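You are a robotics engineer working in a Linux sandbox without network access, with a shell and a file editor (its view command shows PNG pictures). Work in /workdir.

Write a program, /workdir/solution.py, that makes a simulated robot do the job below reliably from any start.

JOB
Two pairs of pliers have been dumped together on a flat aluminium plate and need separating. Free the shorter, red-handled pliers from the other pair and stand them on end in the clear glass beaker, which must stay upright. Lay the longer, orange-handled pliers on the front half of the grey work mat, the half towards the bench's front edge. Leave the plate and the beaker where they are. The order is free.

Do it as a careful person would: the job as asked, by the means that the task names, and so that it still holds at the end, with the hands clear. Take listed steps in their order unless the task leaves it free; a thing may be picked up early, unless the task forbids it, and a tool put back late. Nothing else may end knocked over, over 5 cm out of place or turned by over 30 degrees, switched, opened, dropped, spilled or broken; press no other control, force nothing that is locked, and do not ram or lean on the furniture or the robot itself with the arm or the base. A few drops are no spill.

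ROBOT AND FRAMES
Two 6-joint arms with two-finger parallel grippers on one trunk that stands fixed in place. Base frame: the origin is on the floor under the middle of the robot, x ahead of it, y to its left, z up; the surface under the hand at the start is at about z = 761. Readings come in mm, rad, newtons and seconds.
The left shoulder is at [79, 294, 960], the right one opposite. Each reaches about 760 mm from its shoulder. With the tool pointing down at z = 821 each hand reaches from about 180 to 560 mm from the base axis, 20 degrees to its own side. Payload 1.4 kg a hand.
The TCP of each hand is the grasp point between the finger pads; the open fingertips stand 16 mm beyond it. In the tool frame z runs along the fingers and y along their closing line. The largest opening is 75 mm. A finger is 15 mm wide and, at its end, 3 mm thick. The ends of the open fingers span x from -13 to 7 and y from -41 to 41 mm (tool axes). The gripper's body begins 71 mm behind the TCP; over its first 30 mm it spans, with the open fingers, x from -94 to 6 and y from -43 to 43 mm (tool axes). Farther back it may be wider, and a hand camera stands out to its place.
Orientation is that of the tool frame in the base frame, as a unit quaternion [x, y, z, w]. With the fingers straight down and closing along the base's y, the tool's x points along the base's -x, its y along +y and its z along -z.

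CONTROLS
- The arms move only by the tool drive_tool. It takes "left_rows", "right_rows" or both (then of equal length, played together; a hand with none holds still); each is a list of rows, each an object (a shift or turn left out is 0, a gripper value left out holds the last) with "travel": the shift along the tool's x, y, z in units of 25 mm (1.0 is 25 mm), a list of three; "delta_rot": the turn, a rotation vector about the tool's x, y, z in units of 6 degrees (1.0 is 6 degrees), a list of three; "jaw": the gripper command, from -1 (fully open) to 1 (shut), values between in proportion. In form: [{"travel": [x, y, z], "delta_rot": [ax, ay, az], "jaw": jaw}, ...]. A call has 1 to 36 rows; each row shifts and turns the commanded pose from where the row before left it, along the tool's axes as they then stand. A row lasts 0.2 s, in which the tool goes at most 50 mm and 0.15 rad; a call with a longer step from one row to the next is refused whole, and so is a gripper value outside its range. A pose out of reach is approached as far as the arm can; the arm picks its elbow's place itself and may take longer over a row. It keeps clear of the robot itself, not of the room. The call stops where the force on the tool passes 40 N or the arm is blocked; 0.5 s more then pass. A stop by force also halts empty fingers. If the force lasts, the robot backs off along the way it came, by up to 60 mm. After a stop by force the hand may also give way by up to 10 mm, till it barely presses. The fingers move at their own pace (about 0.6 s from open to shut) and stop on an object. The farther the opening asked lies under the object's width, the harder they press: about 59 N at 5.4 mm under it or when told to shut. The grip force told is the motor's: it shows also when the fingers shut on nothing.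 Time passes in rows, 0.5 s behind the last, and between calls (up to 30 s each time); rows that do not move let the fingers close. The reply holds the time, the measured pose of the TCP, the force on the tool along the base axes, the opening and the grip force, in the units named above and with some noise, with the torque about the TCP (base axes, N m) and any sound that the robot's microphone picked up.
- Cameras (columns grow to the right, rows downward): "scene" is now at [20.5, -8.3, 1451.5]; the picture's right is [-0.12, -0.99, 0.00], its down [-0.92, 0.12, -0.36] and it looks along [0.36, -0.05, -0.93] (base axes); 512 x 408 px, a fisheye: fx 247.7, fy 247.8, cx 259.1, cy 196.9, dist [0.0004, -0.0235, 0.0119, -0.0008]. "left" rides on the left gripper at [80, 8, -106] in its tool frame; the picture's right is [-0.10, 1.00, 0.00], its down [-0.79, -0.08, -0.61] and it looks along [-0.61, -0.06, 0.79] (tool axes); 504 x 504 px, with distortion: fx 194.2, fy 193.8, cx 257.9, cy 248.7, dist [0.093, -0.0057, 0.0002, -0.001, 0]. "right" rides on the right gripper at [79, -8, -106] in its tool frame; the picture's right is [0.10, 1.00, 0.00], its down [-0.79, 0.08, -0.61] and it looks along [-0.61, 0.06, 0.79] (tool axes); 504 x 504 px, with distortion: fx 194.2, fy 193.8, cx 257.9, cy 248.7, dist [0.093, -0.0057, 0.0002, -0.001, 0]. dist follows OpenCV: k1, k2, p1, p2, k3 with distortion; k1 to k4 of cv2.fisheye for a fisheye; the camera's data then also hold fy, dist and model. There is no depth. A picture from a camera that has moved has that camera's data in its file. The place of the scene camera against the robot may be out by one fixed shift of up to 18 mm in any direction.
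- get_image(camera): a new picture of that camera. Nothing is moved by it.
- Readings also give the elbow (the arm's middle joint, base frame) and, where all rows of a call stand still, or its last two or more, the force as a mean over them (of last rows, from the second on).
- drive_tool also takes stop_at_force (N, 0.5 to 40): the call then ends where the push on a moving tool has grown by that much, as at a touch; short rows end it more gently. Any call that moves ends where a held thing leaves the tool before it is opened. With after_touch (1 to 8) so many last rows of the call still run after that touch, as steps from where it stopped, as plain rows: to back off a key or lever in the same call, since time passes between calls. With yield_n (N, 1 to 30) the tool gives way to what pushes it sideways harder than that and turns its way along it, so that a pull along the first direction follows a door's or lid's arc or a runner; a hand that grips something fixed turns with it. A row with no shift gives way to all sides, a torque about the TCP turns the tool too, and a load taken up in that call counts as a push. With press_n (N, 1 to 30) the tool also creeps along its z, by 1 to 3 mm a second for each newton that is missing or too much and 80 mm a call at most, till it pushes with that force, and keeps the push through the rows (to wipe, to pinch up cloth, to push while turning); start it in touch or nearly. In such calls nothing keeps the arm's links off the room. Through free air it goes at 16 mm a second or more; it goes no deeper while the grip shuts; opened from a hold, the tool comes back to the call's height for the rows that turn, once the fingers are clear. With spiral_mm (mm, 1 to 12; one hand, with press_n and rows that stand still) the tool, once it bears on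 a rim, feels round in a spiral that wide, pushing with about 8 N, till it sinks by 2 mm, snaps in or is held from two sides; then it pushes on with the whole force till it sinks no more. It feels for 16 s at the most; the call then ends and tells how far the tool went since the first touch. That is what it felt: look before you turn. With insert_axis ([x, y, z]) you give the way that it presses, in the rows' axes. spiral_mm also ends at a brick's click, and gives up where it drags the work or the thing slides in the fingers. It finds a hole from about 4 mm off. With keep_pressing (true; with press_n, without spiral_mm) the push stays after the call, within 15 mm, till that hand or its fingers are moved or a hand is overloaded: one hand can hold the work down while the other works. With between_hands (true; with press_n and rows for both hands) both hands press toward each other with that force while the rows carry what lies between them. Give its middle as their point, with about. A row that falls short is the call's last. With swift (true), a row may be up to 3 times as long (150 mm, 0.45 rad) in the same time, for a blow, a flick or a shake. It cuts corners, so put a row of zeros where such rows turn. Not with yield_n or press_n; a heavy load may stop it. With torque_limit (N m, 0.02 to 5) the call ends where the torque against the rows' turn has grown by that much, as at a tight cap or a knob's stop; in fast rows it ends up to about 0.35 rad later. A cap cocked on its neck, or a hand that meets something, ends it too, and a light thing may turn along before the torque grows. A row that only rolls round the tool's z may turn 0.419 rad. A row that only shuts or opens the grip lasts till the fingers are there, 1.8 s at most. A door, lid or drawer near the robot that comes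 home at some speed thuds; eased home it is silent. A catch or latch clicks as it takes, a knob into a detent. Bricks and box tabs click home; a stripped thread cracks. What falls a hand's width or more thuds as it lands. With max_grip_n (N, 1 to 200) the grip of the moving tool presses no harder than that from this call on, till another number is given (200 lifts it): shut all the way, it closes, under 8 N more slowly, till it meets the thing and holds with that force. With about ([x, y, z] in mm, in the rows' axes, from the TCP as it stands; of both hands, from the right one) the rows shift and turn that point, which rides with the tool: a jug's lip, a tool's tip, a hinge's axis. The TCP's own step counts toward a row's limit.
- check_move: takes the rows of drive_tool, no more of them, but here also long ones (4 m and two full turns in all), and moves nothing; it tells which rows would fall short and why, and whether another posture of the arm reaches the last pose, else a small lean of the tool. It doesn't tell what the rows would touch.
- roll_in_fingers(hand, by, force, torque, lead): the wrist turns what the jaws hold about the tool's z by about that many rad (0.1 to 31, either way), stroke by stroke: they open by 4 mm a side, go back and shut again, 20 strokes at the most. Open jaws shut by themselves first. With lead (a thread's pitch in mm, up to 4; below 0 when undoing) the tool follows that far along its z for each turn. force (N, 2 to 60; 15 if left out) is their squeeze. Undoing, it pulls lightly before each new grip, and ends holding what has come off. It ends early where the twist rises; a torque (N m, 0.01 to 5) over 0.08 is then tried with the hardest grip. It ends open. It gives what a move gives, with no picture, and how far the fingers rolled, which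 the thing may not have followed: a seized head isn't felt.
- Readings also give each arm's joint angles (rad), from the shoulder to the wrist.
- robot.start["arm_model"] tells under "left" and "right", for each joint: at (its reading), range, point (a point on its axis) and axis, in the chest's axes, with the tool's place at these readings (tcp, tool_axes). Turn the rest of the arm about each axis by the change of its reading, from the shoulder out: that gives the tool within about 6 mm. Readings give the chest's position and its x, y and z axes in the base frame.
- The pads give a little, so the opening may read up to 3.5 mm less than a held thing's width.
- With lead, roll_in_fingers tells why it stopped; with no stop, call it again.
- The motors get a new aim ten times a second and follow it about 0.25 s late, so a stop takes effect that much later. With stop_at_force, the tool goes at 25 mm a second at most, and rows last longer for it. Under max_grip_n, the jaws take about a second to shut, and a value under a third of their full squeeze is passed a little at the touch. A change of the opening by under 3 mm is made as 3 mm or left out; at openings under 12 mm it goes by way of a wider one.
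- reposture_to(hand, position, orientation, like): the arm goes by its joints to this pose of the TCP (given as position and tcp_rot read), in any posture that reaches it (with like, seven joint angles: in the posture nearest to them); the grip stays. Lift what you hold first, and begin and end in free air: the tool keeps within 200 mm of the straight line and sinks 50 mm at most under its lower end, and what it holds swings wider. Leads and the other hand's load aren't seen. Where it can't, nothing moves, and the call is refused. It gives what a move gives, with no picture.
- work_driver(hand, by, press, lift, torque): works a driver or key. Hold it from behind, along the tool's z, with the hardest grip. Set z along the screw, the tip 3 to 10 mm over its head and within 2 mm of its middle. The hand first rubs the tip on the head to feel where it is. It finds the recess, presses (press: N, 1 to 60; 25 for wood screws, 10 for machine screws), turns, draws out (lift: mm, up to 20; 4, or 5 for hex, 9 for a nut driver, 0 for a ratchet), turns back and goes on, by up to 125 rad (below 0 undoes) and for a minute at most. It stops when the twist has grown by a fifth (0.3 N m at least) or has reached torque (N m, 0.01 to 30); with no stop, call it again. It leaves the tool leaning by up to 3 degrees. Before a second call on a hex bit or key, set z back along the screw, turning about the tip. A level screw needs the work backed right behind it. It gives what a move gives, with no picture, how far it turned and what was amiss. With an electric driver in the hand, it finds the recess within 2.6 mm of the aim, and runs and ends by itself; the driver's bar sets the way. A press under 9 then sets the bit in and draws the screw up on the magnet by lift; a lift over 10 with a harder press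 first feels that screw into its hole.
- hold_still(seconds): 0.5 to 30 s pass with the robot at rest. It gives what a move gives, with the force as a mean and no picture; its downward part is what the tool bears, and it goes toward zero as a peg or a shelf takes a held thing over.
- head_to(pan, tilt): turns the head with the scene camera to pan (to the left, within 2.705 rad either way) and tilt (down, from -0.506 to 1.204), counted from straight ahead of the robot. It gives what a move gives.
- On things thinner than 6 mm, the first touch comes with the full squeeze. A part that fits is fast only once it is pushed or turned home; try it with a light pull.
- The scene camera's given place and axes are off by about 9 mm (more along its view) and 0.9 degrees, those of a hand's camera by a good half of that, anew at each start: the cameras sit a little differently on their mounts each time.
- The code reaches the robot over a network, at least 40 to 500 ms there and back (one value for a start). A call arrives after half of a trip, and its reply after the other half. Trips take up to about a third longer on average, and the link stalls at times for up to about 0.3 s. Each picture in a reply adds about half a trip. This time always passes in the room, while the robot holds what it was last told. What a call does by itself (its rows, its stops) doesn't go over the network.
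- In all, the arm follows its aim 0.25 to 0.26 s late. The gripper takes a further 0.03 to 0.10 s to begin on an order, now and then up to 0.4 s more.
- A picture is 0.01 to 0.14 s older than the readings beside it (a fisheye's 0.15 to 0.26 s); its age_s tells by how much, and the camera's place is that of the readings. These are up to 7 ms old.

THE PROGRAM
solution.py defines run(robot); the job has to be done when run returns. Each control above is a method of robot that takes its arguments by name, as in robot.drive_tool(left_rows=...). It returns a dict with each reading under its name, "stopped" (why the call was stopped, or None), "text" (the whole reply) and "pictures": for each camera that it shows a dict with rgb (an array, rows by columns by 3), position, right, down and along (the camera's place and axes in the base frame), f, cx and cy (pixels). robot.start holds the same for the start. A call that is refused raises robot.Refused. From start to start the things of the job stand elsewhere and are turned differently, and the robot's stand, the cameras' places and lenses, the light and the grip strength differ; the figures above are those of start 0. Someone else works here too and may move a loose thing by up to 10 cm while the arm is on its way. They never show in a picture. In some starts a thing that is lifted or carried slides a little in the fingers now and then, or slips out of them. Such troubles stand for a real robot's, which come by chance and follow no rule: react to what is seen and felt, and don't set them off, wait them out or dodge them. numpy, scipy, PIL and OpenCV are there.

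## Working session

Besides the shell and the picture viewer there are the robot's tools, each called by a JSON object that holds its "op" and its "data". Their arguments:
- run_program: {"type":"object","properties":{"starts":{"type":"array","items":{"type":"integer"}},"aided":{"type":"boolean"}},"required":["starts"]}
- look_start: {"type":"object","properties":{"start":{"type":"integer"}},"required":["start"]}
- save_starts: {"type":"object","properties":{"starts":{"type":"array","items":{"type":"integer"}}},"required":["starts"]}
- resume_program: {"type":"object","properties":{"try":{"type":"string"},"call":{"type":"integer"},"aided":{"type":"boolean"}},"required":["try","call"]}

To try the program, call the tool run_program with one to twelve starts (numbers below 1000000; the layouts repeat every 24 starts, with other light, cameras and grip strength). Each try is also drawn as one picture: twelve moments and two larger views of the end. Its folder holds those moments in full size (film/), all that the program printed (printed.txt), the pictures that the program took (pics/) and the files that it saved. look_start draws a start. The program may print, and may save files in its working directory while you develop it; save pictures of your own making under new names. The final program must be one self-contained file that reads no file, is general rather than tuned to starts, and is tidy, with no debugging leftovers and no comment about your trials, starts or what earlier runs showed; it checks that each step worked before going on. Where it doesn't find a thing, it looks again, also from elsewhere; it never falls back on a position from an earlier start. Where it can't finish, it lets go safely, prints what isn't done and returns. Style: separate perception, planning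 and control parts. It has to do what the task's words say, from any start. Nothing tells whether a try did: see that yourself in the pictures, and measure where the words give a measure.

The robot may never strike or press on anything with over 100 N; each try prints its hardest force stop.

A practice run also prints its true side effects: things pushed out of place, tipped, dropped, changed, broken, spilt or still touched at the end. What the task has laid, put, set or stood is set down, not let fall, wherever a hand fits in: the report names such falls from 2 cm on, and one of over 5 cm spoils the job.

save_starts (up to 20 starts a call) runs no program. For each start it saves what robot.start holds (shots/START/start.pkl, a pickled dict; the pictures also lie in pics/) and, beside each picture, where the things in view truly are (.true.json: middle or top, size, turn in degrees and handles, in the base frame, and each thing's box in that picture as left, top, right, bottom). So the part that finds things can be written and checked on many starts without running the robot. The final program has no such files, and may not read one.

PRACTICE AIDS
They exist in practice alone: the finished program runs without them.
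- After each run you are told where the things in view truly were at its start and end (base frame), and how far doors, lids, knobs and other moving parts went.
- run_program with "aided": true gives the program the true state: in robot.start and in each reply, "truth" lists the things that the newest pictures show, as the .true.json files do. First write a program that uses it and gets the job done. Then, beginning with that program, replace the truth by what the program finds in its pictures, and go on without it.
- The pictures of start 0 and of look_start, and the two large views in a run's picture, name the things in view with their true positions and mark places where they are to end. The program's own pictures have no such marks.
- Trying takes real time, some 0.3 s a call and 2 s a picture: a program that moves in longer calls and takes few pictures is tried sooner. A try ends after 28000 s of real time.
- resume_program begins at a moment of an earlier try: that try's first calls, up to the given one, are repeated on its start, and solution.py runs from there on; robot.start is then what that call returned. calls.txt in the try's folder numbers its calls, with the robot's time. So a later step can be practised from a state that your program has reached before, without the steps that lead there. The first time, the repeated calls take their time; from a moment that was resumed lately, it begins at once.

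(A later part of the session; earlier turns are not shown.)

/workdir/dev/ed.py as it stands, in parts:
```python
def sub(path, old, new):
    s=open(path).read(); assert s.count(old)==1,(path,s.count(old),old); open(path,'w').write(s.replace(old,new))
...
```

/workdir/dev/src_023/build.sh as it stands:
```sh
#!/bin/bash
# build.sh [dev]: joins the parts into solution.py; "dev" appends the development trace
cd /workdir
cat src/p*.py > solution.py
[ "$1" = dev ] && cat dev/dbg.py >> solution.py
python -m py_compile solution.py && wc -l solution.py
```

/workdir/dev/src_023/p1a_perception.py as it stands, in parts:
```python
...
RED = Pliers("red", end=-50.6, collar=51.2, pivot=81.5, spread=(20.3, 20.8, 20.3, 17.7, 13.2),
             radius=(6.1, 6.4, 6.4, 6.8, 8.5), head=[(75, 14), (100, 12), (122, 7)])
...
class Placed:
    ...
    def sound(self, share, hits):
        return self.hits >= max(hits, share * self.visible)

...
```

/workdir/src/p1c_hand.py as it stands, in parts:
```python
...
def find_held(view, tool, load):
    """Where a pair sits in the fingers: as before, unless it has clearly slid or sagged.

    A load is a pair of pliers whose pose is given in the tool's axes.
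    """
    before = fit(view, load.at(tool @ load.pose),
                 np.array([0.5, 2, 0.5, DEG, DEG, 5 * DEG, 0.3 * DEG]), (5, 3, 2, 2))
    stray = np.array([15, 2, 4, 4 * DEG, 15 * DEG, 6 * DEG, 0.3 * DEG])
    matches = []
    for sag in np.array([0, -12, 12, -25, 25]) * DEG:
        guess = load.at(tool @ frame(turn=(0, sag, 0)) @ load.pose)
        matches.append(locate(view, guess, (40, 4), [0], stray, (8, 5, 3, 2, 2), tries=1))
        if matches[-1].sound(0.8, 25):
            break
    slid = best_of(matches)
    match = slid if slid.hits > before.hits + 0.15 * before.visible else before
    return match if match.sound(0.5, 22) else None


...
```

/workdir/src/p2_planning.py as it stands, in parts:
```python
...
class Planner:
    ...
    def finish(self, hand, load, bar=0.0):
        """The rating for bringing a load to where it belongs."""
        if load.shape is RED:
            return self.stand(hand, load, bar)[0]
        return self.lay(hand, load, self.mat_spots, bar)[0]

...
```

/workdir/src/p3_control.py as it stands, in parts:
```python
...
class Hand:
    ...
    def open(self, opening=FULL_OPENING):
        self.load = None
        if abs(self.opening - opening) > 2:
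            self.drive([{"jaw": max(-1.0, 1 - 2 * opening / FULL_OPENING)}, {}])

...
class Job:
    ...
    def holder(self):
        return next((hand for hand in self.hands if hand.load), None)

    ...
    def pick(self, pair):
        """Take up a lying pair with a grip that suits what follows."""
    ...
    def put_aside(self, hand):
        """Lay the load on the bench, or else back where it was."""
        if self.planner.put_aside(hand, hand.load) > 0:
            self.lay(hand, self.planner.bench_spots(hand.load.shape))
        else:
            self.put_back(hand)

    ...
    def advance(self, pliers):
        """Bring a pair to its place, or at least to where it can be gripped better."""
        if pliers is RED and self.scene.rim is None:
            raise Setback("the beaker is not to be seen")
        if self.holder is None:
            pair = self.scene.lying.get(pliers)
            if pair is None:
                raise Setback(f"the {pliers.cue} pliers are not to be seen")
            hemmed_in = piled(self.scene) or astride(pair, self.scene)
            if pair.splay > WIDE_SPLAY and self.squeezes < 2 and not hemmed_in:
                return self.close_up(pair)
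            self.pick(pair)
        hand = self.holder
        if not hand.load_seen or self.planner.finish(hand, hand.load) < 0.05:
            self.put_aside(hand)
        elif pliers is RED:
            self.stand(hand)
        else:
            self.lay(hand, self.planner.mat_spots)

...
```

```bash
cd /workdir
cp -r src dev/src_030
python - <<'E'
exec(open('dev/ed.py').read())
sub('src/p1c_hand.py','''    match = slid if slid.hits > before.hits + 0.15 * before.visible else before
    return match if match.sound(0.5, 22) else None
''','''    if slid.hits > before.hits + 0.15 * before.visible and slid.sound(0.5, 22):
        return slid
    return before if before.sound(0.5, 22) else None
''')
sub('src/p3_control.py','''            self.pick(pair)
        hand = self.holder
        if not hand.load_seen or self.planner.finish(hand, hand.load) < 0.05:
''','''            self.pick(pair)
        elif pliers is RED and not self.holder.load_seen:
            return self.put_aside(self.holder)
        hand = self.holder
        if self.planner.finish(hand, hand.load) < 0.05:
''')
E
src/build.sh dev; cat dev/dbg.py; cat dev/key.sh; cat dev/ends.py
```

```text
1785 solution.py


# ---- development trace (not part of the final file) ----
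import pickle as _pk, traceback as _tb
np.set_printoptions(precision=1, suppress=True, linewidth=220)
_LOG=[]; _T=[0.0]; _LAST=[None]
def _ypr(T): return Rotation.from_matrix(T[:3,:3]).as_euler('ZYX',degrees=True)
_F=open('trace.txt','w'); _print=print
def _say(*a): _print('%5.1f'%_T[0],*a,file=_F,flush=True)
def print(*a): _say('>>>>',*a); _print('%.0f'%_T[0],*a)
def _pl(m): return m and dict(cue=m.shape.cue,pose=m.pose,splay=m.splay,hits=m.hits,visible=m.visible)
def _rec(kind,view,**k): _LOG.append(dict(kind=kind,pic=view._pic,n=view._n,pose=view.pose.copy(),**k))
_vi=View.__init__; _N=[0]
def _vinit(s,p): _vi(s,p); s._pic=p; _N[0]+=1; s._n=_N[0]
View.__init__=_vinit
def _wrap(name,fn):
    o=globals()[name]
    def w(*a,**k):
        r=o(*a,**k); fn(r,*a,**k); return r
    globals()[name]=w
def _wrapm(cls,name,after=None,before=None):
    o=getattr(cls,name)
    def w(*a,**k):
        b=before(*a,**k) if before else None
        r=o(*a,**k)
        if after: after(r,b,*a,**k)
        return r
    setattr(cls,name,w)
_wrap('best_of',lambda r,*a:_LAST.__setitem__(0,r))
def _q(m): l=m or _LAST[0]; return ('' if m else 'FAILED ')+'%d/%d'%(l.hits,l.visible)
def _held(m,view,tool,load):
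    l=m or _LAST[0]; d=inverse(load.pose)@inverse(tool)@l.pose; _rec('held',view,m=_pl(l),tool=tool,load=_pl(load))
    _say('  #%d held'%view._n,_q(m),'change',d[:3,3],_ypr(d),'grip at',(inverse(l.pose)@tool)[:3,3],'splay %.1f'%(l.splay/DEG))
_wrap('find_held',_held)
def _rim(m,view,rim,reach,*a):
    l=m or _LAST[0]; _rec('rim',view,m=_pl(l),rim=rim,reach=reach); _say('  #%d rim'%view._n,_q(m),l.pose[:3,3]-rim[:3,3],_ypr(inverse(rim)@l.pose))
_wrap('find_rim',_rim)
_wrap('find_plate',lambda m,v,p:(_rec('plate',v,m=_pl(m or _LAST[0]),plate=p),m or _say('  #%d plate'%v._n,_q(m))))
_wrap('find_ground',lambda m,v,sc,pv:(_rec('ground',v,pts=carry((m or _LAST[0]).pose,(m or _LAST[0]).shape.points)),_say('  #%d ground'%v._n,_q(m))))
def _near(m,v,pair,reach,*a):
    l=m or _LAST[0]; _rec('near',v,m=_pl(l),pair=_pl(pair),reach=reach); _say('  #%d near'%v._n,_q(m),l.pose[:3,3],_ypr(l.pose),'splay %.1f'%(l.splay/DEG))
_wrap('find_near',_near)
_wrap('standing_hits',lambda m,v,rim:m>20 and _say('  standing',m))
def _scene(sc,view,*a,**k):
    _rec('scene',view,scene=sc and dict(mat=sc.mat,plate=sc.plate,rim=sc.rim,stands=sc.red_stands,lying=[_pl(v) for v in sc.lying.values()]))
    if sc is None: return _say('scene None')
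    _say('#%d SCENE plate'%view._n,None if sc.plate is None else sc.plate[:2,3],'rim',None if sc.rim is None else sc.rim[:2,3],'stands',sc.red_stands,{k.cue:np.r_[v.pose[:3,3],_ypr(v.pose)[0],v.splay/DEG,v.hits].round().astype(int).tolist() for k,v in sc.lying.items()})
_wrap('read_scene',_scene)
_wrapm(Hand,'look',lambda v,b,h:_rec('look',v,tool=h.pose,reading=h.reading,aim=h.aim,opening=h.opening,side=h.side,shifts=list(h.finger_shifts),load=_pl(h.load)))
_wrapm(Hand,'tie',lambda r,b,h,v,*a:r and (_rec('tie',v,offset=h.offset,twist=h.twist),_say('  #%d tie'%v._n,'d',h.pose[:3,3]-b[:3,3],'offset',h.offset,'twist',np.degrees(turn_between(np.eye(4),h.twist)))),lambda h,*a:h.pose)
_wrapm(Hand,'move',lambda r,b,h,g,*a,**k:_say('  move to',g[:3,3],'left',h.pose[:3,3]-g[:3,3],'%.1fdeg'%np.degrees(gap(h.pose,g)[1]),'lag',h.reading[:3,3]-h.aim[:3,3]))
_wrapm(Hand,'sweep',lambda r,b,h,*a,**k:_say('  sweep',h.side,h.reading[:3,3],'lag',h.reading[:3,3]-h.aim[:3,3],'%.1fdeg'%np.degrees(gap(h.aim,h.reading)[1])))
_wrapm(Hand,'touch_down',lambda r,b,h,*a:_say('  touch',r,'F',h.support,*(('lowest z',h.lowest.round(1),'ypr',_ypr(h.pose@h.load.pose)) if h.load else ('tips z',carry(h.pose,FINGER_END)[:,2].min().round(1))),'lag',h.reading[:3,3]-h.aim[:3,3]))
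_wrapm(Hand,'shut',lambda r,b,h:_say('  shut',h.opening,'fingers',len(h.finger_shifts),h.finger_shifts and np.median(h.finger_shifts,0)))
_wrapm(Planner,'best_grip',lambda r,b,p,hs,pl,*a:_say('PICK',pl.shape.cue,[getattr(x,'__name__',x) for x in a],r and ('%.2f'%r.rating,r.hand.side,round(carry(r.pose,FINGER_END)[:,0].mean()),int(np.sign(r.pose[0,0])),round(np.degrees(np.arcsin(r.pose[2,0]))),float(round(r.pose[1,3],1)),round(r.opening))))
_wrapm(Job,'stand',before=lambda j,h,*a:(lambda r:_say('STAND %.2f'%r[0],round(yaw_of(r[1])/DEG),'dip %.0f'%(upright_dip(h.load)/DEG)))(j.planner.stand(h,h.load)))
def _lay(j,h,spots,*a):
    r,s=j.planner.lay(h,h.load,spots); _say('LAY %.2f'%r,s is not None and (carry(s,(41,0,0)),_ypr(s).round()))
_wrapm(Job,'lay',before=_lay)
class _Spy:
    def __init__(s,r): s._r=r
    def __getattr__(s,n):
        a=getattr(s._r,n)
        if n in('start','Refused'): return a
        def f(**k):
            r=a(**k); _T[0]=r.get('time',_T[0]); t=r.get('text','')
            if r.get('stopped') or 'short' in t or 'sound' in t.lower() or 'heard' in t.lower(): _say('  !!',n,r.get('stopped'),'|',[l[:200] for l in t.split('\n') if 'short' in l or 'sound' in l.lower() or 'heard' in l.lower()][:3])
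            if 'truth' in r and n=='get_image': _LOG.append(dict(kind='truth',n=_N[0]+1,truth=r['truth']))
            return r
        return f
_run=run
if 'FEW' in globals(): Job.ATTEMPTS=FEW
def run(robot):
    if 'left' not in robot.start.get('pictures',{}):
        robot.start.update({k:v for k,v in robot.hold_still(seconds=.5).items() if k!='pictures'})
        robot.start['pictures']={s:robot.get_image(camera=s)['pictures'][s] for s in('left','right')}
    try: _run(_Spy(robot))
    except Exception: print(_tb.format_exc())
    finally: _print('T %.0f'%_T[0]); _pk.dump(dict(start=robot.start,log=_LOG),open('trace.pkl','wb'))
#!/bin/bash
for d in /workdir/runs/$1*; do echo "== $(basename $d)"; grep -E "PICK|STAND|LAY|touch|shut|>>>>|!!|FAILED|SCENE${2:+|$2}" $d/trace.txt | sed -E 's/ +/ /g; s/fingers [0-9].*//' | cut -c1-190; done
# ends.py RUN : zoomed last scene picture of each start, round the mat's front half
from show import *
ims=[]
for f in sorted(glob.glob(f'/workdir/runs/{sys.argv[1]}_*/trace.pkl'),key=lambda f:int(f.split('start')[1].split('/')[0])):
    L=pickle.load(open(f,'rb'))['log']; e=[e for e in L if e['kind']=='scene' and e['scene']][-1]
    v=View(e['pic']); v.pose=e['pose']; s=e['scene']; mat=s['mat']
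    x,y=np.meshgrid(np.arange(40,-460,-1.6),np.arange(330,-560,-1.6),indexing='ij')
    px=v.project(carry(mat,np.stack([x,y,0*x+7],-1))).astype(np.float32)
    im=cv2.remap(v.rgb,px[...,0],px[...,1],cv2.INTER_CUBIC)
    o=[PL(p) for p in s['lying'] if p['cue']=='orange']; t=f.split('start')[1].split('/')[0]
    if o:
        q=carry(inverse(mat),o[0].footprint); t+=' front %.0f back %.0f side %.0f'%(q[:,0].min()+MAT_SIZE[0]/2,-q[:,0].max(),MAT_SIZE[1]/2-np.abs(q[:,1]).max())
    cv2.putText(im,t,(4,im.shape[0]-8),0,.6,(0,0,255),2); ims.append(im)
sheet(ims,3)
```

{"op": "run_program", "data": {"starts": [48,49,50,51,52,53,54,55,56,57,58,59]}}

```text
start 48: the program ran to its end; ended at 163 s after 108 calls; force stops 0; side effects: none; picture: runs/031_start48/film.png
truly, at the start (base frame, mm): pliers middle [320.0, 85.0, 789.0], turned -91.0 degrees; beaker top [352.0, -191.0, 765.0], turned -6.0 degrees; water pump pliers middle [320.0, 79.0, 777.0], turned -90.0 degrees; grey work mat top [530.0, 215.0, 762.0], turned -90.0 degrees; big fan flashlight button middle [490.0, 238.0, 910.0], slid to -0.0 (shut 0.0, open 1.0); big fan flashlight middle [523.0, 228.0, 882.0], turned 73.0 degrees; aluminium cooling plate middle [320.0, 80.0, 765.0], turned -90.0 degrees; lab beaker middle [350.0, -191.0, 808.0], turned -6.0 degrees; nail brush middle [460.0, -135.0, 778.0], turned -85.0 degrees; big fan flashlight tail cap middle [524.0, 228.0, 772.0], turned 73.0 degrees; cotton swab middle [495.0, -45.0, 764.0], turned -10.0 degrees; solder spool middle [491.0, -246.0, 782.0], turned -60.0 degrees; cotton swab middle [546.0, -122.0, 763.0], turned -3.0 degrees; cotton swab middle [542.0, -144.0, 763.0], turned 4.0 degrees; led board middle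 [550.0, -35.0, 764.0], turned -90.0 degrees; fine tweezers arm middle [584.0, -54.0, 765.0], turned to -0.0 degrees (shut 0.0, open 2.0)
truly, at the end (base frame, mm): pliers middle [360.0, -180.0, 849.0], turned -109.0 degrees; beaker top [353.0, -194.0, 765.0], turned -7.0 degrees; water pump pliers middle [468.0, 195.0, 770.0], turned 94.0 degrees; grey work mat top [530.0, 215.0, 762.0], turned -90.0 degrees; big fan flashlight middle [523.0, 228.0, 882.0], turned 73.0 degrees; lab beaker middle [352.0, -193.0, 808.0], turned -7.0 degrees; battery pack middle [520.0, 475.0, 816.0], turned 60.0 degrees; battery cell middle [482.0, 556.0, 799.0], turned -90.0 degrees; soldering iron cord middle [493.0, -450.0, 767.0]; alcohol bottle cap middle [475.0, -685.0, 894.0], turned -80.0 degrees; cell rack middle [465.0, 590.0, 776.0], turned -90.0 degrees; solder spool middle [491.0, -246.0, 782.0], turned -60.0 degrees; battery cell middle [482.0, 624.0, 799.0], turned -20.0 degrees; soldering iron middle [594.0, -330.0, 807.0], turned 0.0 degrees; big fan flashlight tail cap middle [524.0, 228.0, 772.0], turned 73.0 degrees; alcohol bottle middle [475.0, -685.0, 830.0], turned -80.0 degrees
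truly, parts that move: big fan flashlight button slides from 0 (shut) to 1 (open) mm: -0 at the start, -0 to -0 on the way, -0 at the end; fine tweezers arm turns from 0 (shut) to 2 (open) degrees: -0 at the start, -0 to -0 on the way, -0 at the end; solder station heat dial turns from -120 (shut) to 120 (open) degrees: -120 at the start, -120 to -120 on the way, -120 at the end; big fan flashlight cooling fan turns from 0 (shut) to 360 (open) degrees: -0 at the start, -0 to -0 on the way, 0 at the end
T 162

start 49: the program ran to its end; ended at 172 s after 107 calls; force stops 0; side effects: none; picture: runs/031_start49/film.png
truly, at the start (base frame, mm): pliers middle [420.0, 35.0, 789.0], turned -91.0 degrees; beaker top [321.0, -173.0, 765.0], turned 106.0 degrees; water pump pliers middle [420.0, 29.0, 777.0], turned -90.0 degrees; grey work mat top [630.0, 165.0, 762.0], turned -90.0 degrees; lab beaker middle [321.0, -175.0, 808.0], turned 106.0 degrees; aluminium cooling plate middle [420.0, 30.0, 765.0], turned -90.0 degrees; big fan flashlight button middle [590.0, 188.0, 910.0], slid to -0.0 (shut 0.0, open 1.0); nail brush middle [560.0, -185.0, 778.0], turned -85.0 degrees; big fan flashlight middle [623.0, 178.0, 882.0], turned 73.0 degrees; cotton swab middle [595.0, -95.0, 764.0], turned -10.0 degrees; solder spool middle [591.0, -296.0, 782.0], turned -60.0 degrees; big fan flashlight tail cap middle [624.0, 178.0, 772.0], turned 73.0 degrees; cotton swab middle [642.0, -194.0, 763.0], turned 4.0 degrees; cotton swab middle [646.0, -172.0, 763.0], turned -3.0 degrees; led board middle [650.0, -85.0, 764.0], turned -90.0 degrees; fine tweezers arm middle [684.0, -104.0, 765.0], turned to -0.0 degrees (shut 0.0, open 2.0)
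truly, at the end (base frame, mm): pliers middle [335.0, -168.0, 850.0], turned -115.0 degrees; beaker top [322.0, -176.0, 765.0], turned 106.0 degrees; water pump pliers middle [565.0, 236.0, 770.0], turned -91.0 degrees; grey work mat top [630.0, 165.0, 762.0], turned -90.0 degrees; lab beaker middle [322.0, -178.0, 808.0], turned 106.0 degrees; battery cell middle [582.0, 506.0, 799.0], turned -90.0 degrees; cell rack middle [565.0, 540.0, 776.0], turned -90.0 degrees; battery pack middle [620.0, 425.0, 816.0], turned 60.0 degrees; battery cell middle [582.0, 574.0, 799.0], turned -20.0 degrees; solder spool middle [591.0, -296.0, 782.0], turned -60.0 degrees; soldering iron cord middle [593.0, -500.0, 767.0]; big fan flashlight middle [623.0, 178.0, 882.0], turned 73.0 degrees
truly, parts that move: big fan flashlight button slides from 0 (shut) to 1 (open) mm: -0 at the start, -0 to -0 on the way, -0 at the end; fine tweezers arm turns from 0 (shut) to 2 (open) degrees: -0 at the start, -0 to -0 on the way, -0 at the end; big fan flashlight cooling fan turns from 0 (shut) to 360 (open) degrees: -0 at the start, -0 to -0 on the way, -0 at the end; charger go key slides from 0 (shut) to 2 (open) mm: -0 at the start, -0 to -0 on the way, -0 at the end
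T 171

start 50: the program ran to its end; ended at 178 s after 102 calls; force stops 0; side effects: none; picture: runs/031_start50/film.png
truly, at the start (base frame, mm): pliers middle [320.0, 135.0, 789.0], turned -91.0 degrees; beaker top [383.0, -226.0, 765.0], turned 64.0 degrees; water pump pliers middle [320.0, 129.0, 777.0], turned -90.0 degrees; grey work mat top [530.0, 265.0, 762.0], turned -90.0 degrees; aluminium cooling plate middle [320.0, 130.0, 765.0], turned -90.0 degrees; big fan flashlight middle [523.0, 278.0, 882.0], turned 73.0 degrees; big fan flashlight tail cap middle [524.0, 278.0, 772.0], turned 73.0 degrees; lab beaker middle [382.0, -228.0, 808.0], turned 64.0 degrees; nail brush middle [460.0, -85.0, 778.0], turned -85.0 degrees; cotton swab middle [495.0, 5.0, 764.0], turned -10.0 degrees; led board middle [550.0, 15.0, 764.0], turned -90.0 degrees; solder spool middle [491.0, -196.0, 782.0], turned -60.0 degrees; cotton swab middle [542.0, -94.0, 763.0], turned 4.0 degrees; cotton swab middle [546.0, -72.0, 763.0], turned -3.0 degrees; fine tweezers arm middle [584.0, -4.0, 765.0], turned to -0.0 degrees (shut 0.0, open 2.0); solder spool middle [673.0, 159.0, 783.0], turned -113.0 degrees
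truly, at the end (base frame, mm): pliers middle [392.0, -218.0, 848.0], turned -99.0 degrees; beaker top [384.0, -228.0, 765.0], turned 64.0 degrees; water pump pliers middle [468.0, 209.0, 770.0], turned 92.0 degrees; grey work mat top [530.0, 265.0, 762.0], turned -90.0 degrees; big fan flashlight middle [523.0, 278.0, 882.0], turned 73.0 degrees; lab beaker middle [383.0, -229.0, 808.0], turned 64.0 degrees; alcohol bottle cap middle [475.0, -635.0, 894.0], turned -80.0 degrees; soldering iron cord middle [493.0, -400.0, 767.0]; battery pack middle [520.0, 525.0, 816.0], turned 60.0 degrees; alcohol bottle middle [475.0, -635.0, 830.0], turned -80.0 degrees; battery cell middle [482.0, 606.0, 799.0], turned -90.0 degrees; aluminium cooling plate middle [321.0, 130.0, 765.0], turned -90.0 degrees; big fan flashlight tail cap middle [524.0, 278.0, 772.0], turned 73.0 degrees; cell rack middle [465.0, 640.0, 776.0], turned -90.0 degrees; solder spool middle [491.0, -196.0, 782.0], turned -60.0 degrees; soldering iron middle [594.0, -280.0, 807.0], turned 0.0 degrees
truly, parts that move: fine tweezers arm turns from 0 (shut) to 2 (open) degrees: -0 at the start, -0 to -0 on the way, -0 at the end; solder station heat dial turns from -120 (shut) to 120 (open) degrees: -120 at the start, -120 to -120 on the way, -120 at the end; solder station power switch turns from -12 (shut) to 12 (open) degrees: -12 at the start, -12 to -12 on the way, -12 at the end; big fan flashlight button slides from 0 (shut) to 1 (open) mm: -0 at the start, -0 to -0 on the way, -0 at the end; big fan flashlight cooling fan turns from 0 (shut) to 360 (open) degrees: -0 at the start, -0 to -0 on the way, -0 at the end
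T 177

start 51: the program ran to its end; ended at 176 s after 115 calls; force stops 0; side effects: none; picture: runs/031_start51/film.png
truly, at the start (base frame, mm): pliers middle [320.0, 135.0, 789.0], turned -91.0 degrees; water pump pliers middle [320.0, 129.0, 777.0], turned -90.0 degrees; grey work mat top [530.0, 265.0, 762.0], turned -90.0 degrees; big fan flashlight button middle [490.0, 288.0, 910.0], slid to -0.0 (shut 0.0, open 1.0); lab beaker middle [317.0, -147.0, 808.0], turned 155.0 degrees; big fan flashlight middle [523.0, 278.0, 882.0], turned 73.0 degrees; aluminium cooling plate middle [320.0, 130.0, 765.0], turned -90.0 degrees; nail brush middle [460.0, -85.0, 778.0], turned -85.0 degrees; big fan flashlight tail cap middle [524.0, 278.0, 772.0], turned 73.0 degrees; cotton swab middle [495.0, 5.0, 764.0], turned -10.0 degrees; solder spool middle [491.0, -196.0, 782.0], turned -60.0 degrees; cotton swab middle [542.0, -94.0, 763.0], turned 4.0 degrees; cotton swab middle [546.0, -72.0, 763.0], turned -3.0 degrees; led board middle [550.0, 15.0, 764.0], turned -90.0 degrees; fine tweezers arm middle [584.0, -4.0, 765.0], turned to -0.0 degrees (shut 0.0, open 2.0); solder spool middle [673.0, 159.0, 783.0], turned -113.0 degrees
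truly, at the end (base frame, mm): pliers middle [325.0, -137.0, 850.0], turned -113.0 degrees; beaker top [316.0, -150.0, 765.0], turned 155.0 degrees; water pump pliers middle [477.0, 162.0, 770.0], turned 98.0 degrees; grey work mat top [530.0, 265.0, 762.0], turned -90.0 degrees; big fan flashlight middle [523.0, 278.0, 882.0], turned 73.0 degrees; alcohol bottle cap middle [475.0, -635.0, 894.0], turned -80.0 degrees; lab beaker middle [317.0, -151.0, 808.0], turned 155.0 degrees; soldering iron cord middle [493.0, -400.0, 767.0]; battery pack middle [520.0, 525.0, 816.0], turned 60.0 degrees; alcohol bottle middle [475.0, -635.0, 830.0], turned -80.0 degrees; battery cell middle [482.0, 606.0, 799.0], turned -90.0 degrees; aluminium cooling plate middle [322.0, 131.0, 765.0], turned -90.0 degrees; big fan flashlight tail cap middle [524.0, 278.0, 772.0], turned 73.0 degrees; cell rack middle [465.0, 640.0, 776.0], turned -90.0 degrees; solder spool middle [491.0, -196.0, 782.0], turned -60.0 degrees; soldering iron middle [594.0, -280.0, 807.0], turned 0.0 degrees
truly, parts that move: big fan flashlight button slides from 0 (shut) to 1 (open) mm: -0 at the start, -0 to -0 on the way, -0 at the end; fine tweezers arm turns from 0 (shut) to 2 (open) degrees: -0 at the start, -0 to -0 on the way, -0 at the end; solder station heat dial turns from -120 (shut) to 120 (open) degrees: -120 at the start, -120 to -120 on the way, -120 at the end; solder station power switch turns from -12 (shut) to 12 (open) degrees: -12 at the start, -12 to -12 on the way, -12 at the end; big fan flashlight cooling fan turns from 0 (shut) to 360 (open) degrees: -0 at the start, -0 to -0 on the way, -0 at the end
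96 Setback: the orange pliers are not where they were.
T 176

start 52: the program ran to its end; ended at 174 s after 102 calls; force stops 0; side effects: none; picture: runs/031_start52/film.png
truly, at the start (base frame, mm): pliers middle [370.0, 35.0, 789.0], turned -91.0 degrees; beaker top [412.0, -258.0, 765.0], turned -101.0 degrees; water pump pliers middle [370.0, 29.0, 777.0], turned -90.0 degrees; grey work mat top [580.0, 165.0, 762.0], turned -90.0 degrees; lab beaker middle [412.0, -256.0, 808.0], turned -101.0 degrees; aluminium cooling plate middle [370.0, 30.0, 765.0], turned -90.0 degrees; big fan flashlight button middle [540.0, 188.0, 910.0], slid to -0.0 (shut 0.0, open 1.0); nail brush middle [510.0, -185.0, 778.0], turned -85.0 degrees; big fan flashlight middle [573.0, 178.0, 882.0], turned 73.0 degrees; solder spool middle [541.0, -296.0, 782.0], turned -60.0 degrees; cotton swab middle [545.0, -95.0, 764.0], turned -10.0 degrees; cotton swab middle [592.0, -194.0, 763.0], turned 4.0 degrees; cotton swab middle [596.0, -172.0, 763.0], turned -3.0 degrees; big fan flashlight tail cap middle [574.0, 178.0, 772.0], turned 73.0 degrees; led board middle [600.0, -85.0, 764.0], turned -90.0 degrees; fine tweezers arm middle [634.0, -104.0, 765.0], turned to -0.0 degrees (shut 0.0, open 2.0)
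truly, at the end (base frame, mm): pliers middle [416.0, -244.0, 849.0], turned -84.0 degrees; water pump pliers middle [535.0, 53.0, 770.0], turned -80.0 degrees; grey work mat top [580.0, 165.0, 762.0], turned -90.0 degrees; lab beaker middle [412.0, -256.0, 808.0], turned -101.0 degrees; battery cell middle [532.0, 506.0, 799.0], turned -90.0 degrees; battery pack middle [570.0, 425.0, 816.0], turned 60.0 degrees; cell rack middle [515.0, 540.0, 776.0], turned -90.0 degrees; battery cell middle [532.0, 574.0, 799.0], turned -20.0 degrees; solder spool middle [541.0, -296.0, 782.0], turned -60.0 degrees; soldering iron cord middle [543.0, -500.0, 767.0]; big fan flashlight middle [573.0, 178.0, 882.0], turned 73.0 degrees; nail brush middle [510.0, -185.0, 778.0], turned -85.0 degrees; soldering iron middle [644.0, -380.0, 807.0], turned 0.0 degrees
truly, parts that move: big fan flashlight button slides from 0 (shut) to 1 (open) mm: -0 at the start, -0 to -0 on the way, -0 at the end; fine tweezers arm turns from 0 (shut) to 2 (open) degrees: -0 at the start, -0 to -0 on the way, -0 at the end; charger go key slides from 0 (shut) to 2 (open) mm: -0 at the start, -0 to -0 on the way, -0 at the end; charger lid turns from 0 (shut) to 105 (open) degrees: -0 at the start, -0 to -0 on the way, -0 at the end
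T 173

start 53: the program ran to its end; ended at 175 s after 108 calls; force stops 0; side effects: none; picture: runs/031_start53/film.png
truly, at the start (base frame, mm): pliers middle [370.0, 85.0, 789.0], turned -91.0 degrees; beaker top [338.0, -135.0, 765.0], turned 69.0 degrees; water pump pliers middle [370.0, 79.0, 777.0], turned -90.0 degrees; grey work mat top [580.0, 215.0, 762.0], turned -90.0 degrees; big fan flashlight button middle [540.0, 238.0, 910.0], slid to -0.0 (shut 0.0, open 1.0); lab beaker middle [337.0, -137.0, 808.0], turned 69.0 degrees; big fan flashlight middle [573.0, 228.0, 882.0], turned 73.0 degrees; aluminium cooling plate middle [370.0, 80.0, 765.0], turned -90.0 degrees; big fan flashlight tail cap middle [574.0, 228.0, 772.0], turned 73.0 degrees; nail brush middle [510.0, -135.0, 778.0], turned -85.0 degrees; cotton swab middle [545.0, -45.0, 764.0], turned -10.0 degrees; battery pack middle [570.0, 475.0, 816.0], turned 60.0 degrees; solder spool middle [541.0, -246.0, 782.0], turned -60.0 degrees; cotton swab middle [592.0, -144.0, 763.0], turned 4.0 degrees; cotton swab middle [596.0, -122.0, 763.0], turned -3.0 degrees; led board middle [600.0, -35.0, 764.0], turned -90.0 degrees
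truly, at the end (base frame, mm): pliers middle [352.0, -133.0, 850.0], turned -149.0 degrees; beaker top [339.0, -139.0, 765.0], turned 69.0 degrees; water pump pliers middle [520.0, 161.0, 770.0], turned 92.0 degrees; grey work mat top [580.0, 215.0, 762.0], turned -90.0 degrees; lab beaker middle [338.0, -141.0, 808.0], turned 69.0 degrees; big fan flashlight middle [573.0, 228.0, 882.0], turned 73.0 degrees; battery pack middle [570.0, 475.0, 816.0], turned 60.0 degrees; battery cell middle [532.0, 556.0, 799.0], turned -90.0 degrees; soldering iron cord middle [543.0, -450.0, 767.0]; cell rack middle [515.0, 590.0, 776.0], turned -90.0 degrees; solder spool middle [541.0, -246.0, 782.0], turned -60.0 degrees; battery cell middle [532.0, 624.0, 799.0], turned -20.0 degrees; aluminium cooling plate middle [371.0, 80.0, 765.0], turned -90.0 degrees; soldering iron middle [644.0, -330.0, 807.0], turned 0.0 degrees; alcohol bottle middle [525.0, -685.0, 830.0], turned -80.0 degrees; nail brush middle [510.0, -135.0, 778.0], turned -85.0 degrees
truly, parts that move: big fan flashlight button slides from 0 (shut) to 1 (open) mm: -0 at the start, -0 to -0 on the way, -0 at the end; fine tweezers arm turns from 0 (shut) to 2 (open) degrees: -0 at the start, -0 to -0 on the way, -0 at the end; big fan flashlight cooling fan turns from 0 (shut) to 360 (open) degrees: -0 at the start, -0 to -0 on the way, -0 at the end
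T 174

start 54: the program ran to its end; ended at 162 s after 120 calls; force stops 0; side effects: none; picture: runs/031_start54/film.png
truly, at the start (base frame, mm): pliers middle [370.0, 85.0, 789.0], turned -91.0 degrees; beaker top [293.0, -127.0, 765.0], turned -137.0 degrees; water pump pliers middle [370.0, 79.0, 777.0], turned -90.0 degrees; grey work mat top [580.0, 215.0, 762.0], turned -90.0 degrees; lab beaker middle [294.0, -126.0, 808.0], turned -137.0 degrees; big fan flashlight button middle [540.0, 238.0, 910.0], slid to -0.0 (shut 0.0, open 1.0); big fan flashlight middle [573.0, 228.0, 882.0], turned 73.0 degrees; aluminium cooling plate middle [370.0, 80.0, 765.0], turned -90.0 degrees; big fan flashlight tail cap middle [574.0, 228.0, 772.0], turned 73.0 degrees; nail brush middle [510.0, -135.0, 778.0], turned -85.0 degrees; cotton swab middle [545.0, -45.0, 764.0], turned -10.0 degrees; solder spool middle [541.0, -246.0, 782.0], turned -60.0 degrees; battery pack middle [570.0, 475.0, 816.0], turned 60.0 degrees; cotton swab middle [592.0, -144.0, 763.0], turned 4.0 degrees; cotton swab middle [596.0, -122.0, 763.0], turned -3.0 degrees; led board middle [600.0, -35.0, 764.0], turned -90.0 degrees
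truly, at the end (base frame, mm): pliers middle [307.0, -121.0, 850.0], turned -124.0 degrees; beaker top [293.0, -130.0, 765.0], turned -137.0 degrees; water pump pliers middle [522.0, 133.0, 770.0], turned 93.0 degrees; grey work mat top [580.0, 215.0, 762.0], turned -90.0 degrees; lab beaker middle [295.0, -129.0, 808.0], turned -137.0 degrees; big fan flashlight middle [573.0, 228.0, 882.0], turned 73.0 degrees; battery pack middle [570.0, 475.0, 816.0], turned 60.0 degrees; battery cell middle [532.0, 556.0, 799.0], turned -90.0 degrees; soldering iron cord middle [543.0, -450.0, 767.0]; alcohol bottle cap middle [525.0, -685.0, 894.0], turned -80.0 degrees; cell rack middle [515.0, 590.0, 776.0], turned -90.0 degrees; solder spool middle [541.0, -246.0, 782.0], turned -60.0 degrees; battery cell middle [532.0, 624.0, 799.0], turned -20.0 degrees; alcohol bottle middle [525.0, -685.0, 830.0], turned -80.0 degrees; aluminium cooling plate middle [370.0, 80.0, 765.0], turned -90.0 degrees; soldering iron middle [644.0, -330.0, 807.0], turned 0.0 degrees
truly, parts that move: big fan flashlight button slides from 0 (shut) to 1 (open) mm: -0 at the start, -0 to -0 on the way, -0 at the end; fine tweezers arm turns from 0 (shut) to 2 (open) degrees: -0 at the start, -0 to -0 on the way, -0 at the end; big fan flashlight cooling fan turns from 0 (shut) to 360 (open) degrees: -0 at the start, -0 to -0 on the way, -0 at the end
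T 161

start 55: the program ran to its end; ended at 424 s after 238 calls; force stops 0; side effects: none; picture: runs/031_start55/film.png
truly, at the start (base frame, mm): pliers middle [320.0, 35.0, 789.0], turned -91.0 degrees; beaker top [271.0, -194.0, 765.0], turned -42.0 degrees; water pump pliers middle [320.0, 29.0, 777.0], turned -90.0 degrees; grey work mat top [530.0, 165.0, 762.0], turned -90.0 degrees; big fan flashlight button middle [490.0, 188.0, 910.0], slid to -0.0 (shut 0.0, open 1.0); aluminium cooling plate middle [320.0, 30.0, 765.0], turned -90.0 degrees; big fan flashlight middle [523.0, 178.0, 882.0], turned 73.0 degrees; lab beaker middle [270.0, -193.0, 808.0], turned -42.0 degrees; big fan flashlight tail cap middle [524.0, 178.0, 772.0], turned 73.0 degrees; nail brush middle [460.0, -185.0, 778.0], turned -85.0 degrees; cotton swab middle [495.0, -95.0, 764.0], turned -10.0 degrees; solder spool middle [491.0, -296.0, 782.0], turned -60.0 degrees; battery pack middle [520.0, 425.0, 816.0], turned 60.0 degrees; led board middle [550.0, -85.0, 764.0], turned -90.0 degrees; cotton swab middle [546.0, -172.0, 763.0], turned -3.0 degrees; cotton swab middle [542.0, -194.0, 763.0], turned 4.0 degrees
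truly, at the end (base frame, mm): pliers middle [285.0, -189.0, 850.0], turned -140.0 degrees; beaker top [271.0, -198.0, 765.0], turned -42.0 degrees; water pump pliers middle [511.0, 51.0, 770.0], turned 112.0 degrees; grey work mat top [530.0, 165.0, 762.0], turned -90.0 degrees; lab beaker middle [270.0, -196.0, 808.0], turned -42.0 degrees; battery cell middle [482.0, 506.0, 799.0], turned -90.0 degrees; battery pack middle [520.0, 425.0, 816.0], turned 60.0 degrees; cell rack middle [465.0, 540.0, 776.0], turned -90.0 degrees; solder spool middle [491.0, -296.0, 782.0], turned -60.0 degrees; battery cell middle [482.0, 574.0, 799.0], turned -20.0 degrees; big fan flashlight middle [523.0, 178.0, 882.0], turned 73.0 degrees; soldering iron cord middle [493.0, -500.0, 767.0]; soldering iron middle [594.0, -380.0, 807.0], turned 0.0 degrees; nail brush middle [460.0, -185.0, 778.0], turned -85.0 degrees; charger lid middle [588.0, 580.0, 871.0], turned to -0.0 degrees (shut 0.0, open 105.0); alcohol bottle cap middle [475.0, -735.0, 894.0], turned -80.0 degrees
truly, parts that move: big fan flashlight button slides from 0 (shut) to 1 (open) mm: -0 at the start, -0 to -0 on the way, -0 at the end; charger go key slides from 0 (shut) to 2 (open) mm: -0 at the start, -0 to -0 on the way, -0 at the end; charger lid turns from 0 (shut) to 105 (open) degrees: -0 at the start, -0 to -0 on the way, -0 at the end; fine tweezers arm turns from 0 (shut) to 2 (open) degrees: -0 at the start, -0 to -0 on the way, -0 at the end; big fan flashlight cooling fan turns from 0 (shut) to 360 (open) degrees: -0 at the start, -0 to -0 on the way, -0 at the end
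38 Setback: the fingers did not shut on the red pliers alone.
93 Setback: the red pliers have slipped out of the fingers.
148 Setback: the red pliers have slipped out of the fingers.
T 424

start 56: the program ran to its end; ended at 157 s after 105 calls; force stops 0; side effects: none; picture: runs/031_start56/film.png
truly, at the start (base frame, mm): pliers middle [370.0, 35.0, 789.0], turned -91.0 degrees; beaker top [381.0, -206.0, 765.0], turned 113.0 degrees; water pump pliers middle [370.0, 29.0, 777.0], turned -90.0 degrees; grey work mat top [580.0, 165.0, 762.0], turned -90.0 degrees; big fan flashlight button middle [540.0, 188.0, 910.0], slid to -0.0 (shut 0.0, open 1.0); lab beaker middle [382.0, -208.0, 808.0], turned 113.0 degrees; big fan flashlight middle [573.0, 178.0, 882.0], turned 73.0 degrees; aluminium cooling plate middle [370.0, 30.0, 765.0], turned -90.0 degrees; nail brush middle [510.0, -185.0, 778.0], turned -85.0 degrees; big fan flashlight tail cap middle [574.0, 178.0, 772.0], turned 73.0 degrees; cotton swab middle [545.0, -95.0, 764.0], turned -10.0 degrees; solder spool middle [541.0, -296.0, 782.0], turned -60.0 degrees; battery pack middle [570.0, 425.0, 816.0], turned 60.0 degrees; cotton swab middle [596.0, -172.0, 763.0], turned -3.0 degrees; cotton swab middle [592.0, -194.0, 763.0], turned 4.0 degrees; led board middle [600.0, -85.0, 764.0], turned -90.0 degrees
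truly, at the end (base frame, mm): pliers middle [389.0, -195.0, 850.0], turned -114.0 degrees; beaker top [381.0, -207.0, 765.0], turned 113.0 degrees; water pump pliers middle [516.0, 274.0, 770.0], turned -93.0 degrees; grey work mat top [580.0, 165.0, 762.0], turned -90.0 degrees; lab beaker middle [382.0, -209.0, 808.0], turned 113.0 degrees; battery cell middle [532.0, 506.0, 799.0], turned -90.0 degrees; battery pack middle [570.0, 425.0, 816.0], turned 60.0 degrees; cell rack middle [515.0, 540.0, 776.0], turned -90.0 degrees; solder spool middle [541.0, -296.0, 782.0], turned -60.0 degrees; battery cell middle [532.0, 574.0, 799.0], turned -20.0 degrees; big fan flashlight middle [573.0, 178.0, 882.0], turned 73.0 degrees; soldering iron cord middle [543.0, -500.0, 767.0]; nail brush middle [510.0, -185.0, 778.0], turned -85.0 degrees; soldering iron middle [644.0, -380.0, 807.0], turned 0.0 degrees; charger lid middle [638.0, 580.0, 871.0], turned to -0.0 degrees (shut 0.0, open 105.0)
truly, parts that move: big fan flashlight button slides from 0 (shut) to 1 (open) mm: -0 at the start, -0 to -0 on the way, -0 at the end; charger go key slides from 0 (shut) to 2 (open) mm: -0 at the start, -0 to -0 on the way, -0 at the end; charger lid turns from 0 (shut) to 105 (open) degrees: -0 at the start, -0 to -0 on the way, -0 at the end; fine tweezers arm turns from 0 (shut) to 2 (open) degrees: -0 at the start, -0 to -0 on the way, -0 at the end; big fan flashlight cooling fan turns from 0 (shut) to 360 (open) degrees: -0 at the start, -0 to -0 on the way, -0 at the end
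T 156

start 57: the program ran to its end; ended at 179 s after 102 calls; force stops 0; side effects: none; picture: runs/031_start57/film.png
truly, at the start (base frame, mm): pliers middle [370.0, 135.0, 789.0], turned -91.0 degrees; beaker top [305.0, -120.0, 765.0], turned -64.0 degrees; water pump pliers middle [370.0, 129.0, 777.0], turned -90.0 degrees; grey work mat top [580.0, 265.0, 762.0], turned -90.0 degrees; lab beaker middle [304.0, -118.0, 808.0], turned -64.0 degrees; aluminium cooling plate middle [370.0, 130.0, 765.0], turned -90.0 degrees; big fan flashlight button middle [540.0, 288.0, 910.0], slid to -0.0 (shut 0.0, open 1.0); big fan flashlight middle [573.0, 278.0, 882.0], turned 73.0 degrees; nail brush middle [510.0, -85.0, 778.0], turned -85.0 degrees; big fan flashlight tail cap middle [574.0, 278.0, 772.0], turned 73.0 degrees; cotton swab middle [545.0, 5.0, 764.0], turned -10.0 degrees; solder spool middle [541.0, -196.0, 782.0], turned -60.0 degrees; cotton swab middle [592.0, -94.0, 763.0], turned 4.0 degrees; cotton swab middle [596.0, -72.0, 763.0], turned -3.0 degrees; led board middle [600.0, 15.0, 764.0], turned -90.0 degrees; battery pack middle [570.0, 525.0, 816.0], turned 60.0 degrees
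truly, at the end (base frame, mm): pliers middle [318.0, -113.0, 850.0], turned -136.0 degrees; beaker top [305.0, -122.0, 765.0], turned -63.0 degrees; water pump pliers middle [520.0, 163.0, 770.0], turned 93.0 degrees; grey work mat top [580.0, 265.0, 762.0], turned -90.0 degrees; big fan flashlight middle [573.0, 278.0, 882.0], turned 73.0 degrees; lab beaker middle [305.0, -120.0, 808.0], turned -63.0 degrees; alcohol bottle cap middle [525.0, -635.0, 894.0], turned -80.0 degrees; soldering iron cord middle [543.0, -400.0, 767.0]; battery pack middle [570.0, 525.0, 816.0], turned 60.0 degrees; aluminium cooling plate middle [371.0, 130.0, 765.0], turned -90.0 degrees; battery cell middle [532.0, 606.0, 799.0], turned -90.0 degrees; alcohol bottle middle [525.0, -635.0, 830.0], turned -80.0 degrees; cell rack middle [515.0, 640.0, 776.0], turned -90.0 degrees; big fan flashlight tail cap middle [574.0, 278.0, 772.0], turned 73.0 degrees; solder spool middle [541.0, -196.0, 782.0], turned -60.0 degrees; soldering iron middle [644.0, -280.0, 807.0], turned 0.0 degrees
truly, parts that move: big fan flashlight button slides from 0 (shut) to 1 (open) mm: -0 at the start, -0 to -0 on the way, -0 at the end; solder station heat dial turns from -120 (shut) to 120 (open) degrees: -120 at the start, -120 to -120 on the way, -120 at the end; fine tweezers arm turns from 0 (shut) to 2 (open) degrees: -0 at the start, -0 to -0 on the way, -0 at the end; big fan flashlight cooling fan turns from 0 (shut) to 360 (open) degrees: -0 at the start, -0 to -0 on the way, -0 at the end
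T 178

start 58: the program ran to its end; ended at 173 s after 113 calls; force stops 0; side effects: none; picture: runs/031_start58/film.png
truly, at the start (base frame, mm): pliers middle [370.0, 85.0, 789.0], turned -91.0 degrees; beaker top [400.0, -258.0, 765.0], turned -70.0 degrees; water pump pliers middle [370.0, 79.0, 777.0], turned -90.0 degrees; grey work mat top [580.0, 215.0, 762.0], turned -90.0 degrees; aluminium cooling plate middle [370.0, 80.0, 765.0], turned -90.0 degrees; big fan flashlight button middle [540.0, 238.0, 910.0], slid to -0.0 (shut 0.0, open 1.0); big fan flashlight middle [573.0, 228.0, 882.0], turned 73.0 degrees; lab beaker middle [399.0, -256.0, 808.0], turned -70.0 degrees; nail brush middle [510.0, -135.0, 778.0], turned -85.0 degrees; big fan flashlight tail cap middle [574.0, 228.0, 772.0], turned 73.0 degrees; cotton swab middle [545.0, -45.0, 764.0], turned -10.0 degrees; solder spool middle [541.0, -246.0, 782.0], turned -60.0 degrees; cotton swab middle [596.0, -122.0, 763.0], turned -3.0 degrees; led board middle [600.0, -35.0, 764.0], turned -90.0 degrees
truly, at the end (base frame, mm): pliers middle [407.0, -244.0, 851.0], turned -64.0 degrees; beaker top [401.0, -259.0, 765.0], turned -70.0 degrees; water pump pliers middle [519.0, 313.0, 770.0], turned -92.0 degrees; grey work mat top [580.0, 215.0, 762.0], turned -90.0 degrees; lab beaker middle [400.0, -258.0, 808.0], turned -70.0 degrees; big fan flashlight middle [573.0, 228.0, 882.0], turned 73.0 degrees; battery pack middle [570.0, 475.0, 816.0], turned 60.0 degrees; battery cell middle [532.0, 556.0, 799.0], turned -90.0 degrees; soldering iron cord middle [543.0, -450.0, 767.0]; cell rack middle [515.0, 590.0, 776.0], turned -90.0 degrees; alcohol bottle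 cap middle [525.0, -685.0, 894.0], turned -80.0 degrees; battery cell middle [532.0, 624.0, 799.0], turned -20.0 degrees; solder spool middle [541.0, -246.0, 782.0], turned -60.0 degrees; alcohol bottle middle [525.0, -685.0, 830.0], turned -80.0 degrees; soldering iron middle [644.0, -330.0, 807.0], turned 0.0 degrees; aluminium cooling plate middle [370.0, 80.0, 765.0], turned -90.0 degrees
truly, parts that move: big fan flashlight button slides from 0 (shut) to 1 (open) mm: -0 at the start, -0 to -0 on the way, -0 at the end; fine tweezers arm turns from 0 (shut) to 2 (open) degrees: -0 at the start, -0 to -0 on the way, -0 at the end; big fan flashlight cooling fan turns from 0 (shut) to 360 (open) degrees: -0 at the start, -0 to -0 on the way, -0 at the end; charger lid turns from 0 (shut) to 105 (open) degrees: -0 at the start, -0 to -0 on the way, -0 at the end; black tweezers arm turns from 0 (shut) to 4 (open) degrees: -0 at the start, -0 to -0 on the way, -0 at the end
T 172

start 59: the program ran to its end; ended at 184 s after 108 calls; force stops 0; side effects: none; picture: runs/031_start59/film.png
truly, at the start (base frame, mm): pliers middle [420.0, 135.0, 789.0], turned -91.0 degrees; beaker top [446.0, -98.0, 765.0], turned -114.0 degrees; water pump pliers middle [420.0, 129.0, 777.0], turned -90.0 degrees; grey work mat top [630.0, 265.0, 762.0], turned -90.0 degrees; lab beaker middle [447.0, -96.0, 808.0], turned -114.0 degrees; aluminium cooling plate middle [420.0, 130.0, 765.0], turned -90.0 degrees; big fan flashlight button middle [590.0, 288.0, 910.0], slid to -0.0 (shut 0.0, open 1.0); nail brush middle [560.0, -85.0, 778.0], turned -85.0 degrees; big fan flashlight middle [623.0, 278.0, 882.0], turned 73.0 degrees; solder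 spool middle [591.0, -196.0, 782.0], turned -60.0 degrees; cotton swab middle [595.0, 5.0, 764.0], turned -10.0 degrees; cotton swab middle [642.0, -94.0, 763.0], turned 4.0 degrees; big fan flashlight tail cap middle [624.0, 278.0, 772.0], turned 73.0 degrees; cotton swab middle [646.0, -72.0, 763.0], turned -3.0 degrees; led board middle [650.0, 15.0, 764.0], turned -90.0 degrees; fine tweezers arm middle [684.0, -4.0, 765.0], turned to -0.0 degrees (shut 0.0, open 2.0)
truly, at the end (base frame, mm): pliers middle [454.0, -87.0, 849.0], turned -109.0 degrees; beaker top [447.0, -100.0, 765.0], turned -115.0 degrees; water pump pliers middle [570.0, 196.0, 770.0], turned 93.0 degrees; grey work mat top [630.0, 265.0, 762.0], turned -90.0 degrees; big fan flashlight middle [623.0, 278.0, 882.0], turned 73.0 degrees; alcohol bottle cap middle [575.0, -635.0, 894.0], turned -80.0 degrees; aluminium cooling plate middle [421.0, 130.0, 765.0], turned -90.0 degrees; soldering iron cord middle [593.0, -400.0, 767.0]; lab beaker middle [448.0, -98.0, 808.0], turned -115.0 degrees; battery pack middle [620.0, 525.0, 816.0], turned 60.0 degrees; alcohol bottle middle [575.0, -635.0, 830.0], turned -80.0 degrees; battery cell middle [582.0, 606.0, 799.0], turned -90.0 degrees
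truly, parts that move: big fan flashlight button slides from 0 (shut) to 1 (open) mm: -0 at the start, -0 to -0 on the way, -0 at the end; fine tweezers arm turns from 0 (shut) to 2 (open) degrees: -0 at the start, -0 to -0 on the way, -0 at the end; big fan flashlight cooling fan turns from 0 (shut) to 360 (open) degrees: -0 at the start, -0 to -0 on the way, -0 at the end
T 183
```

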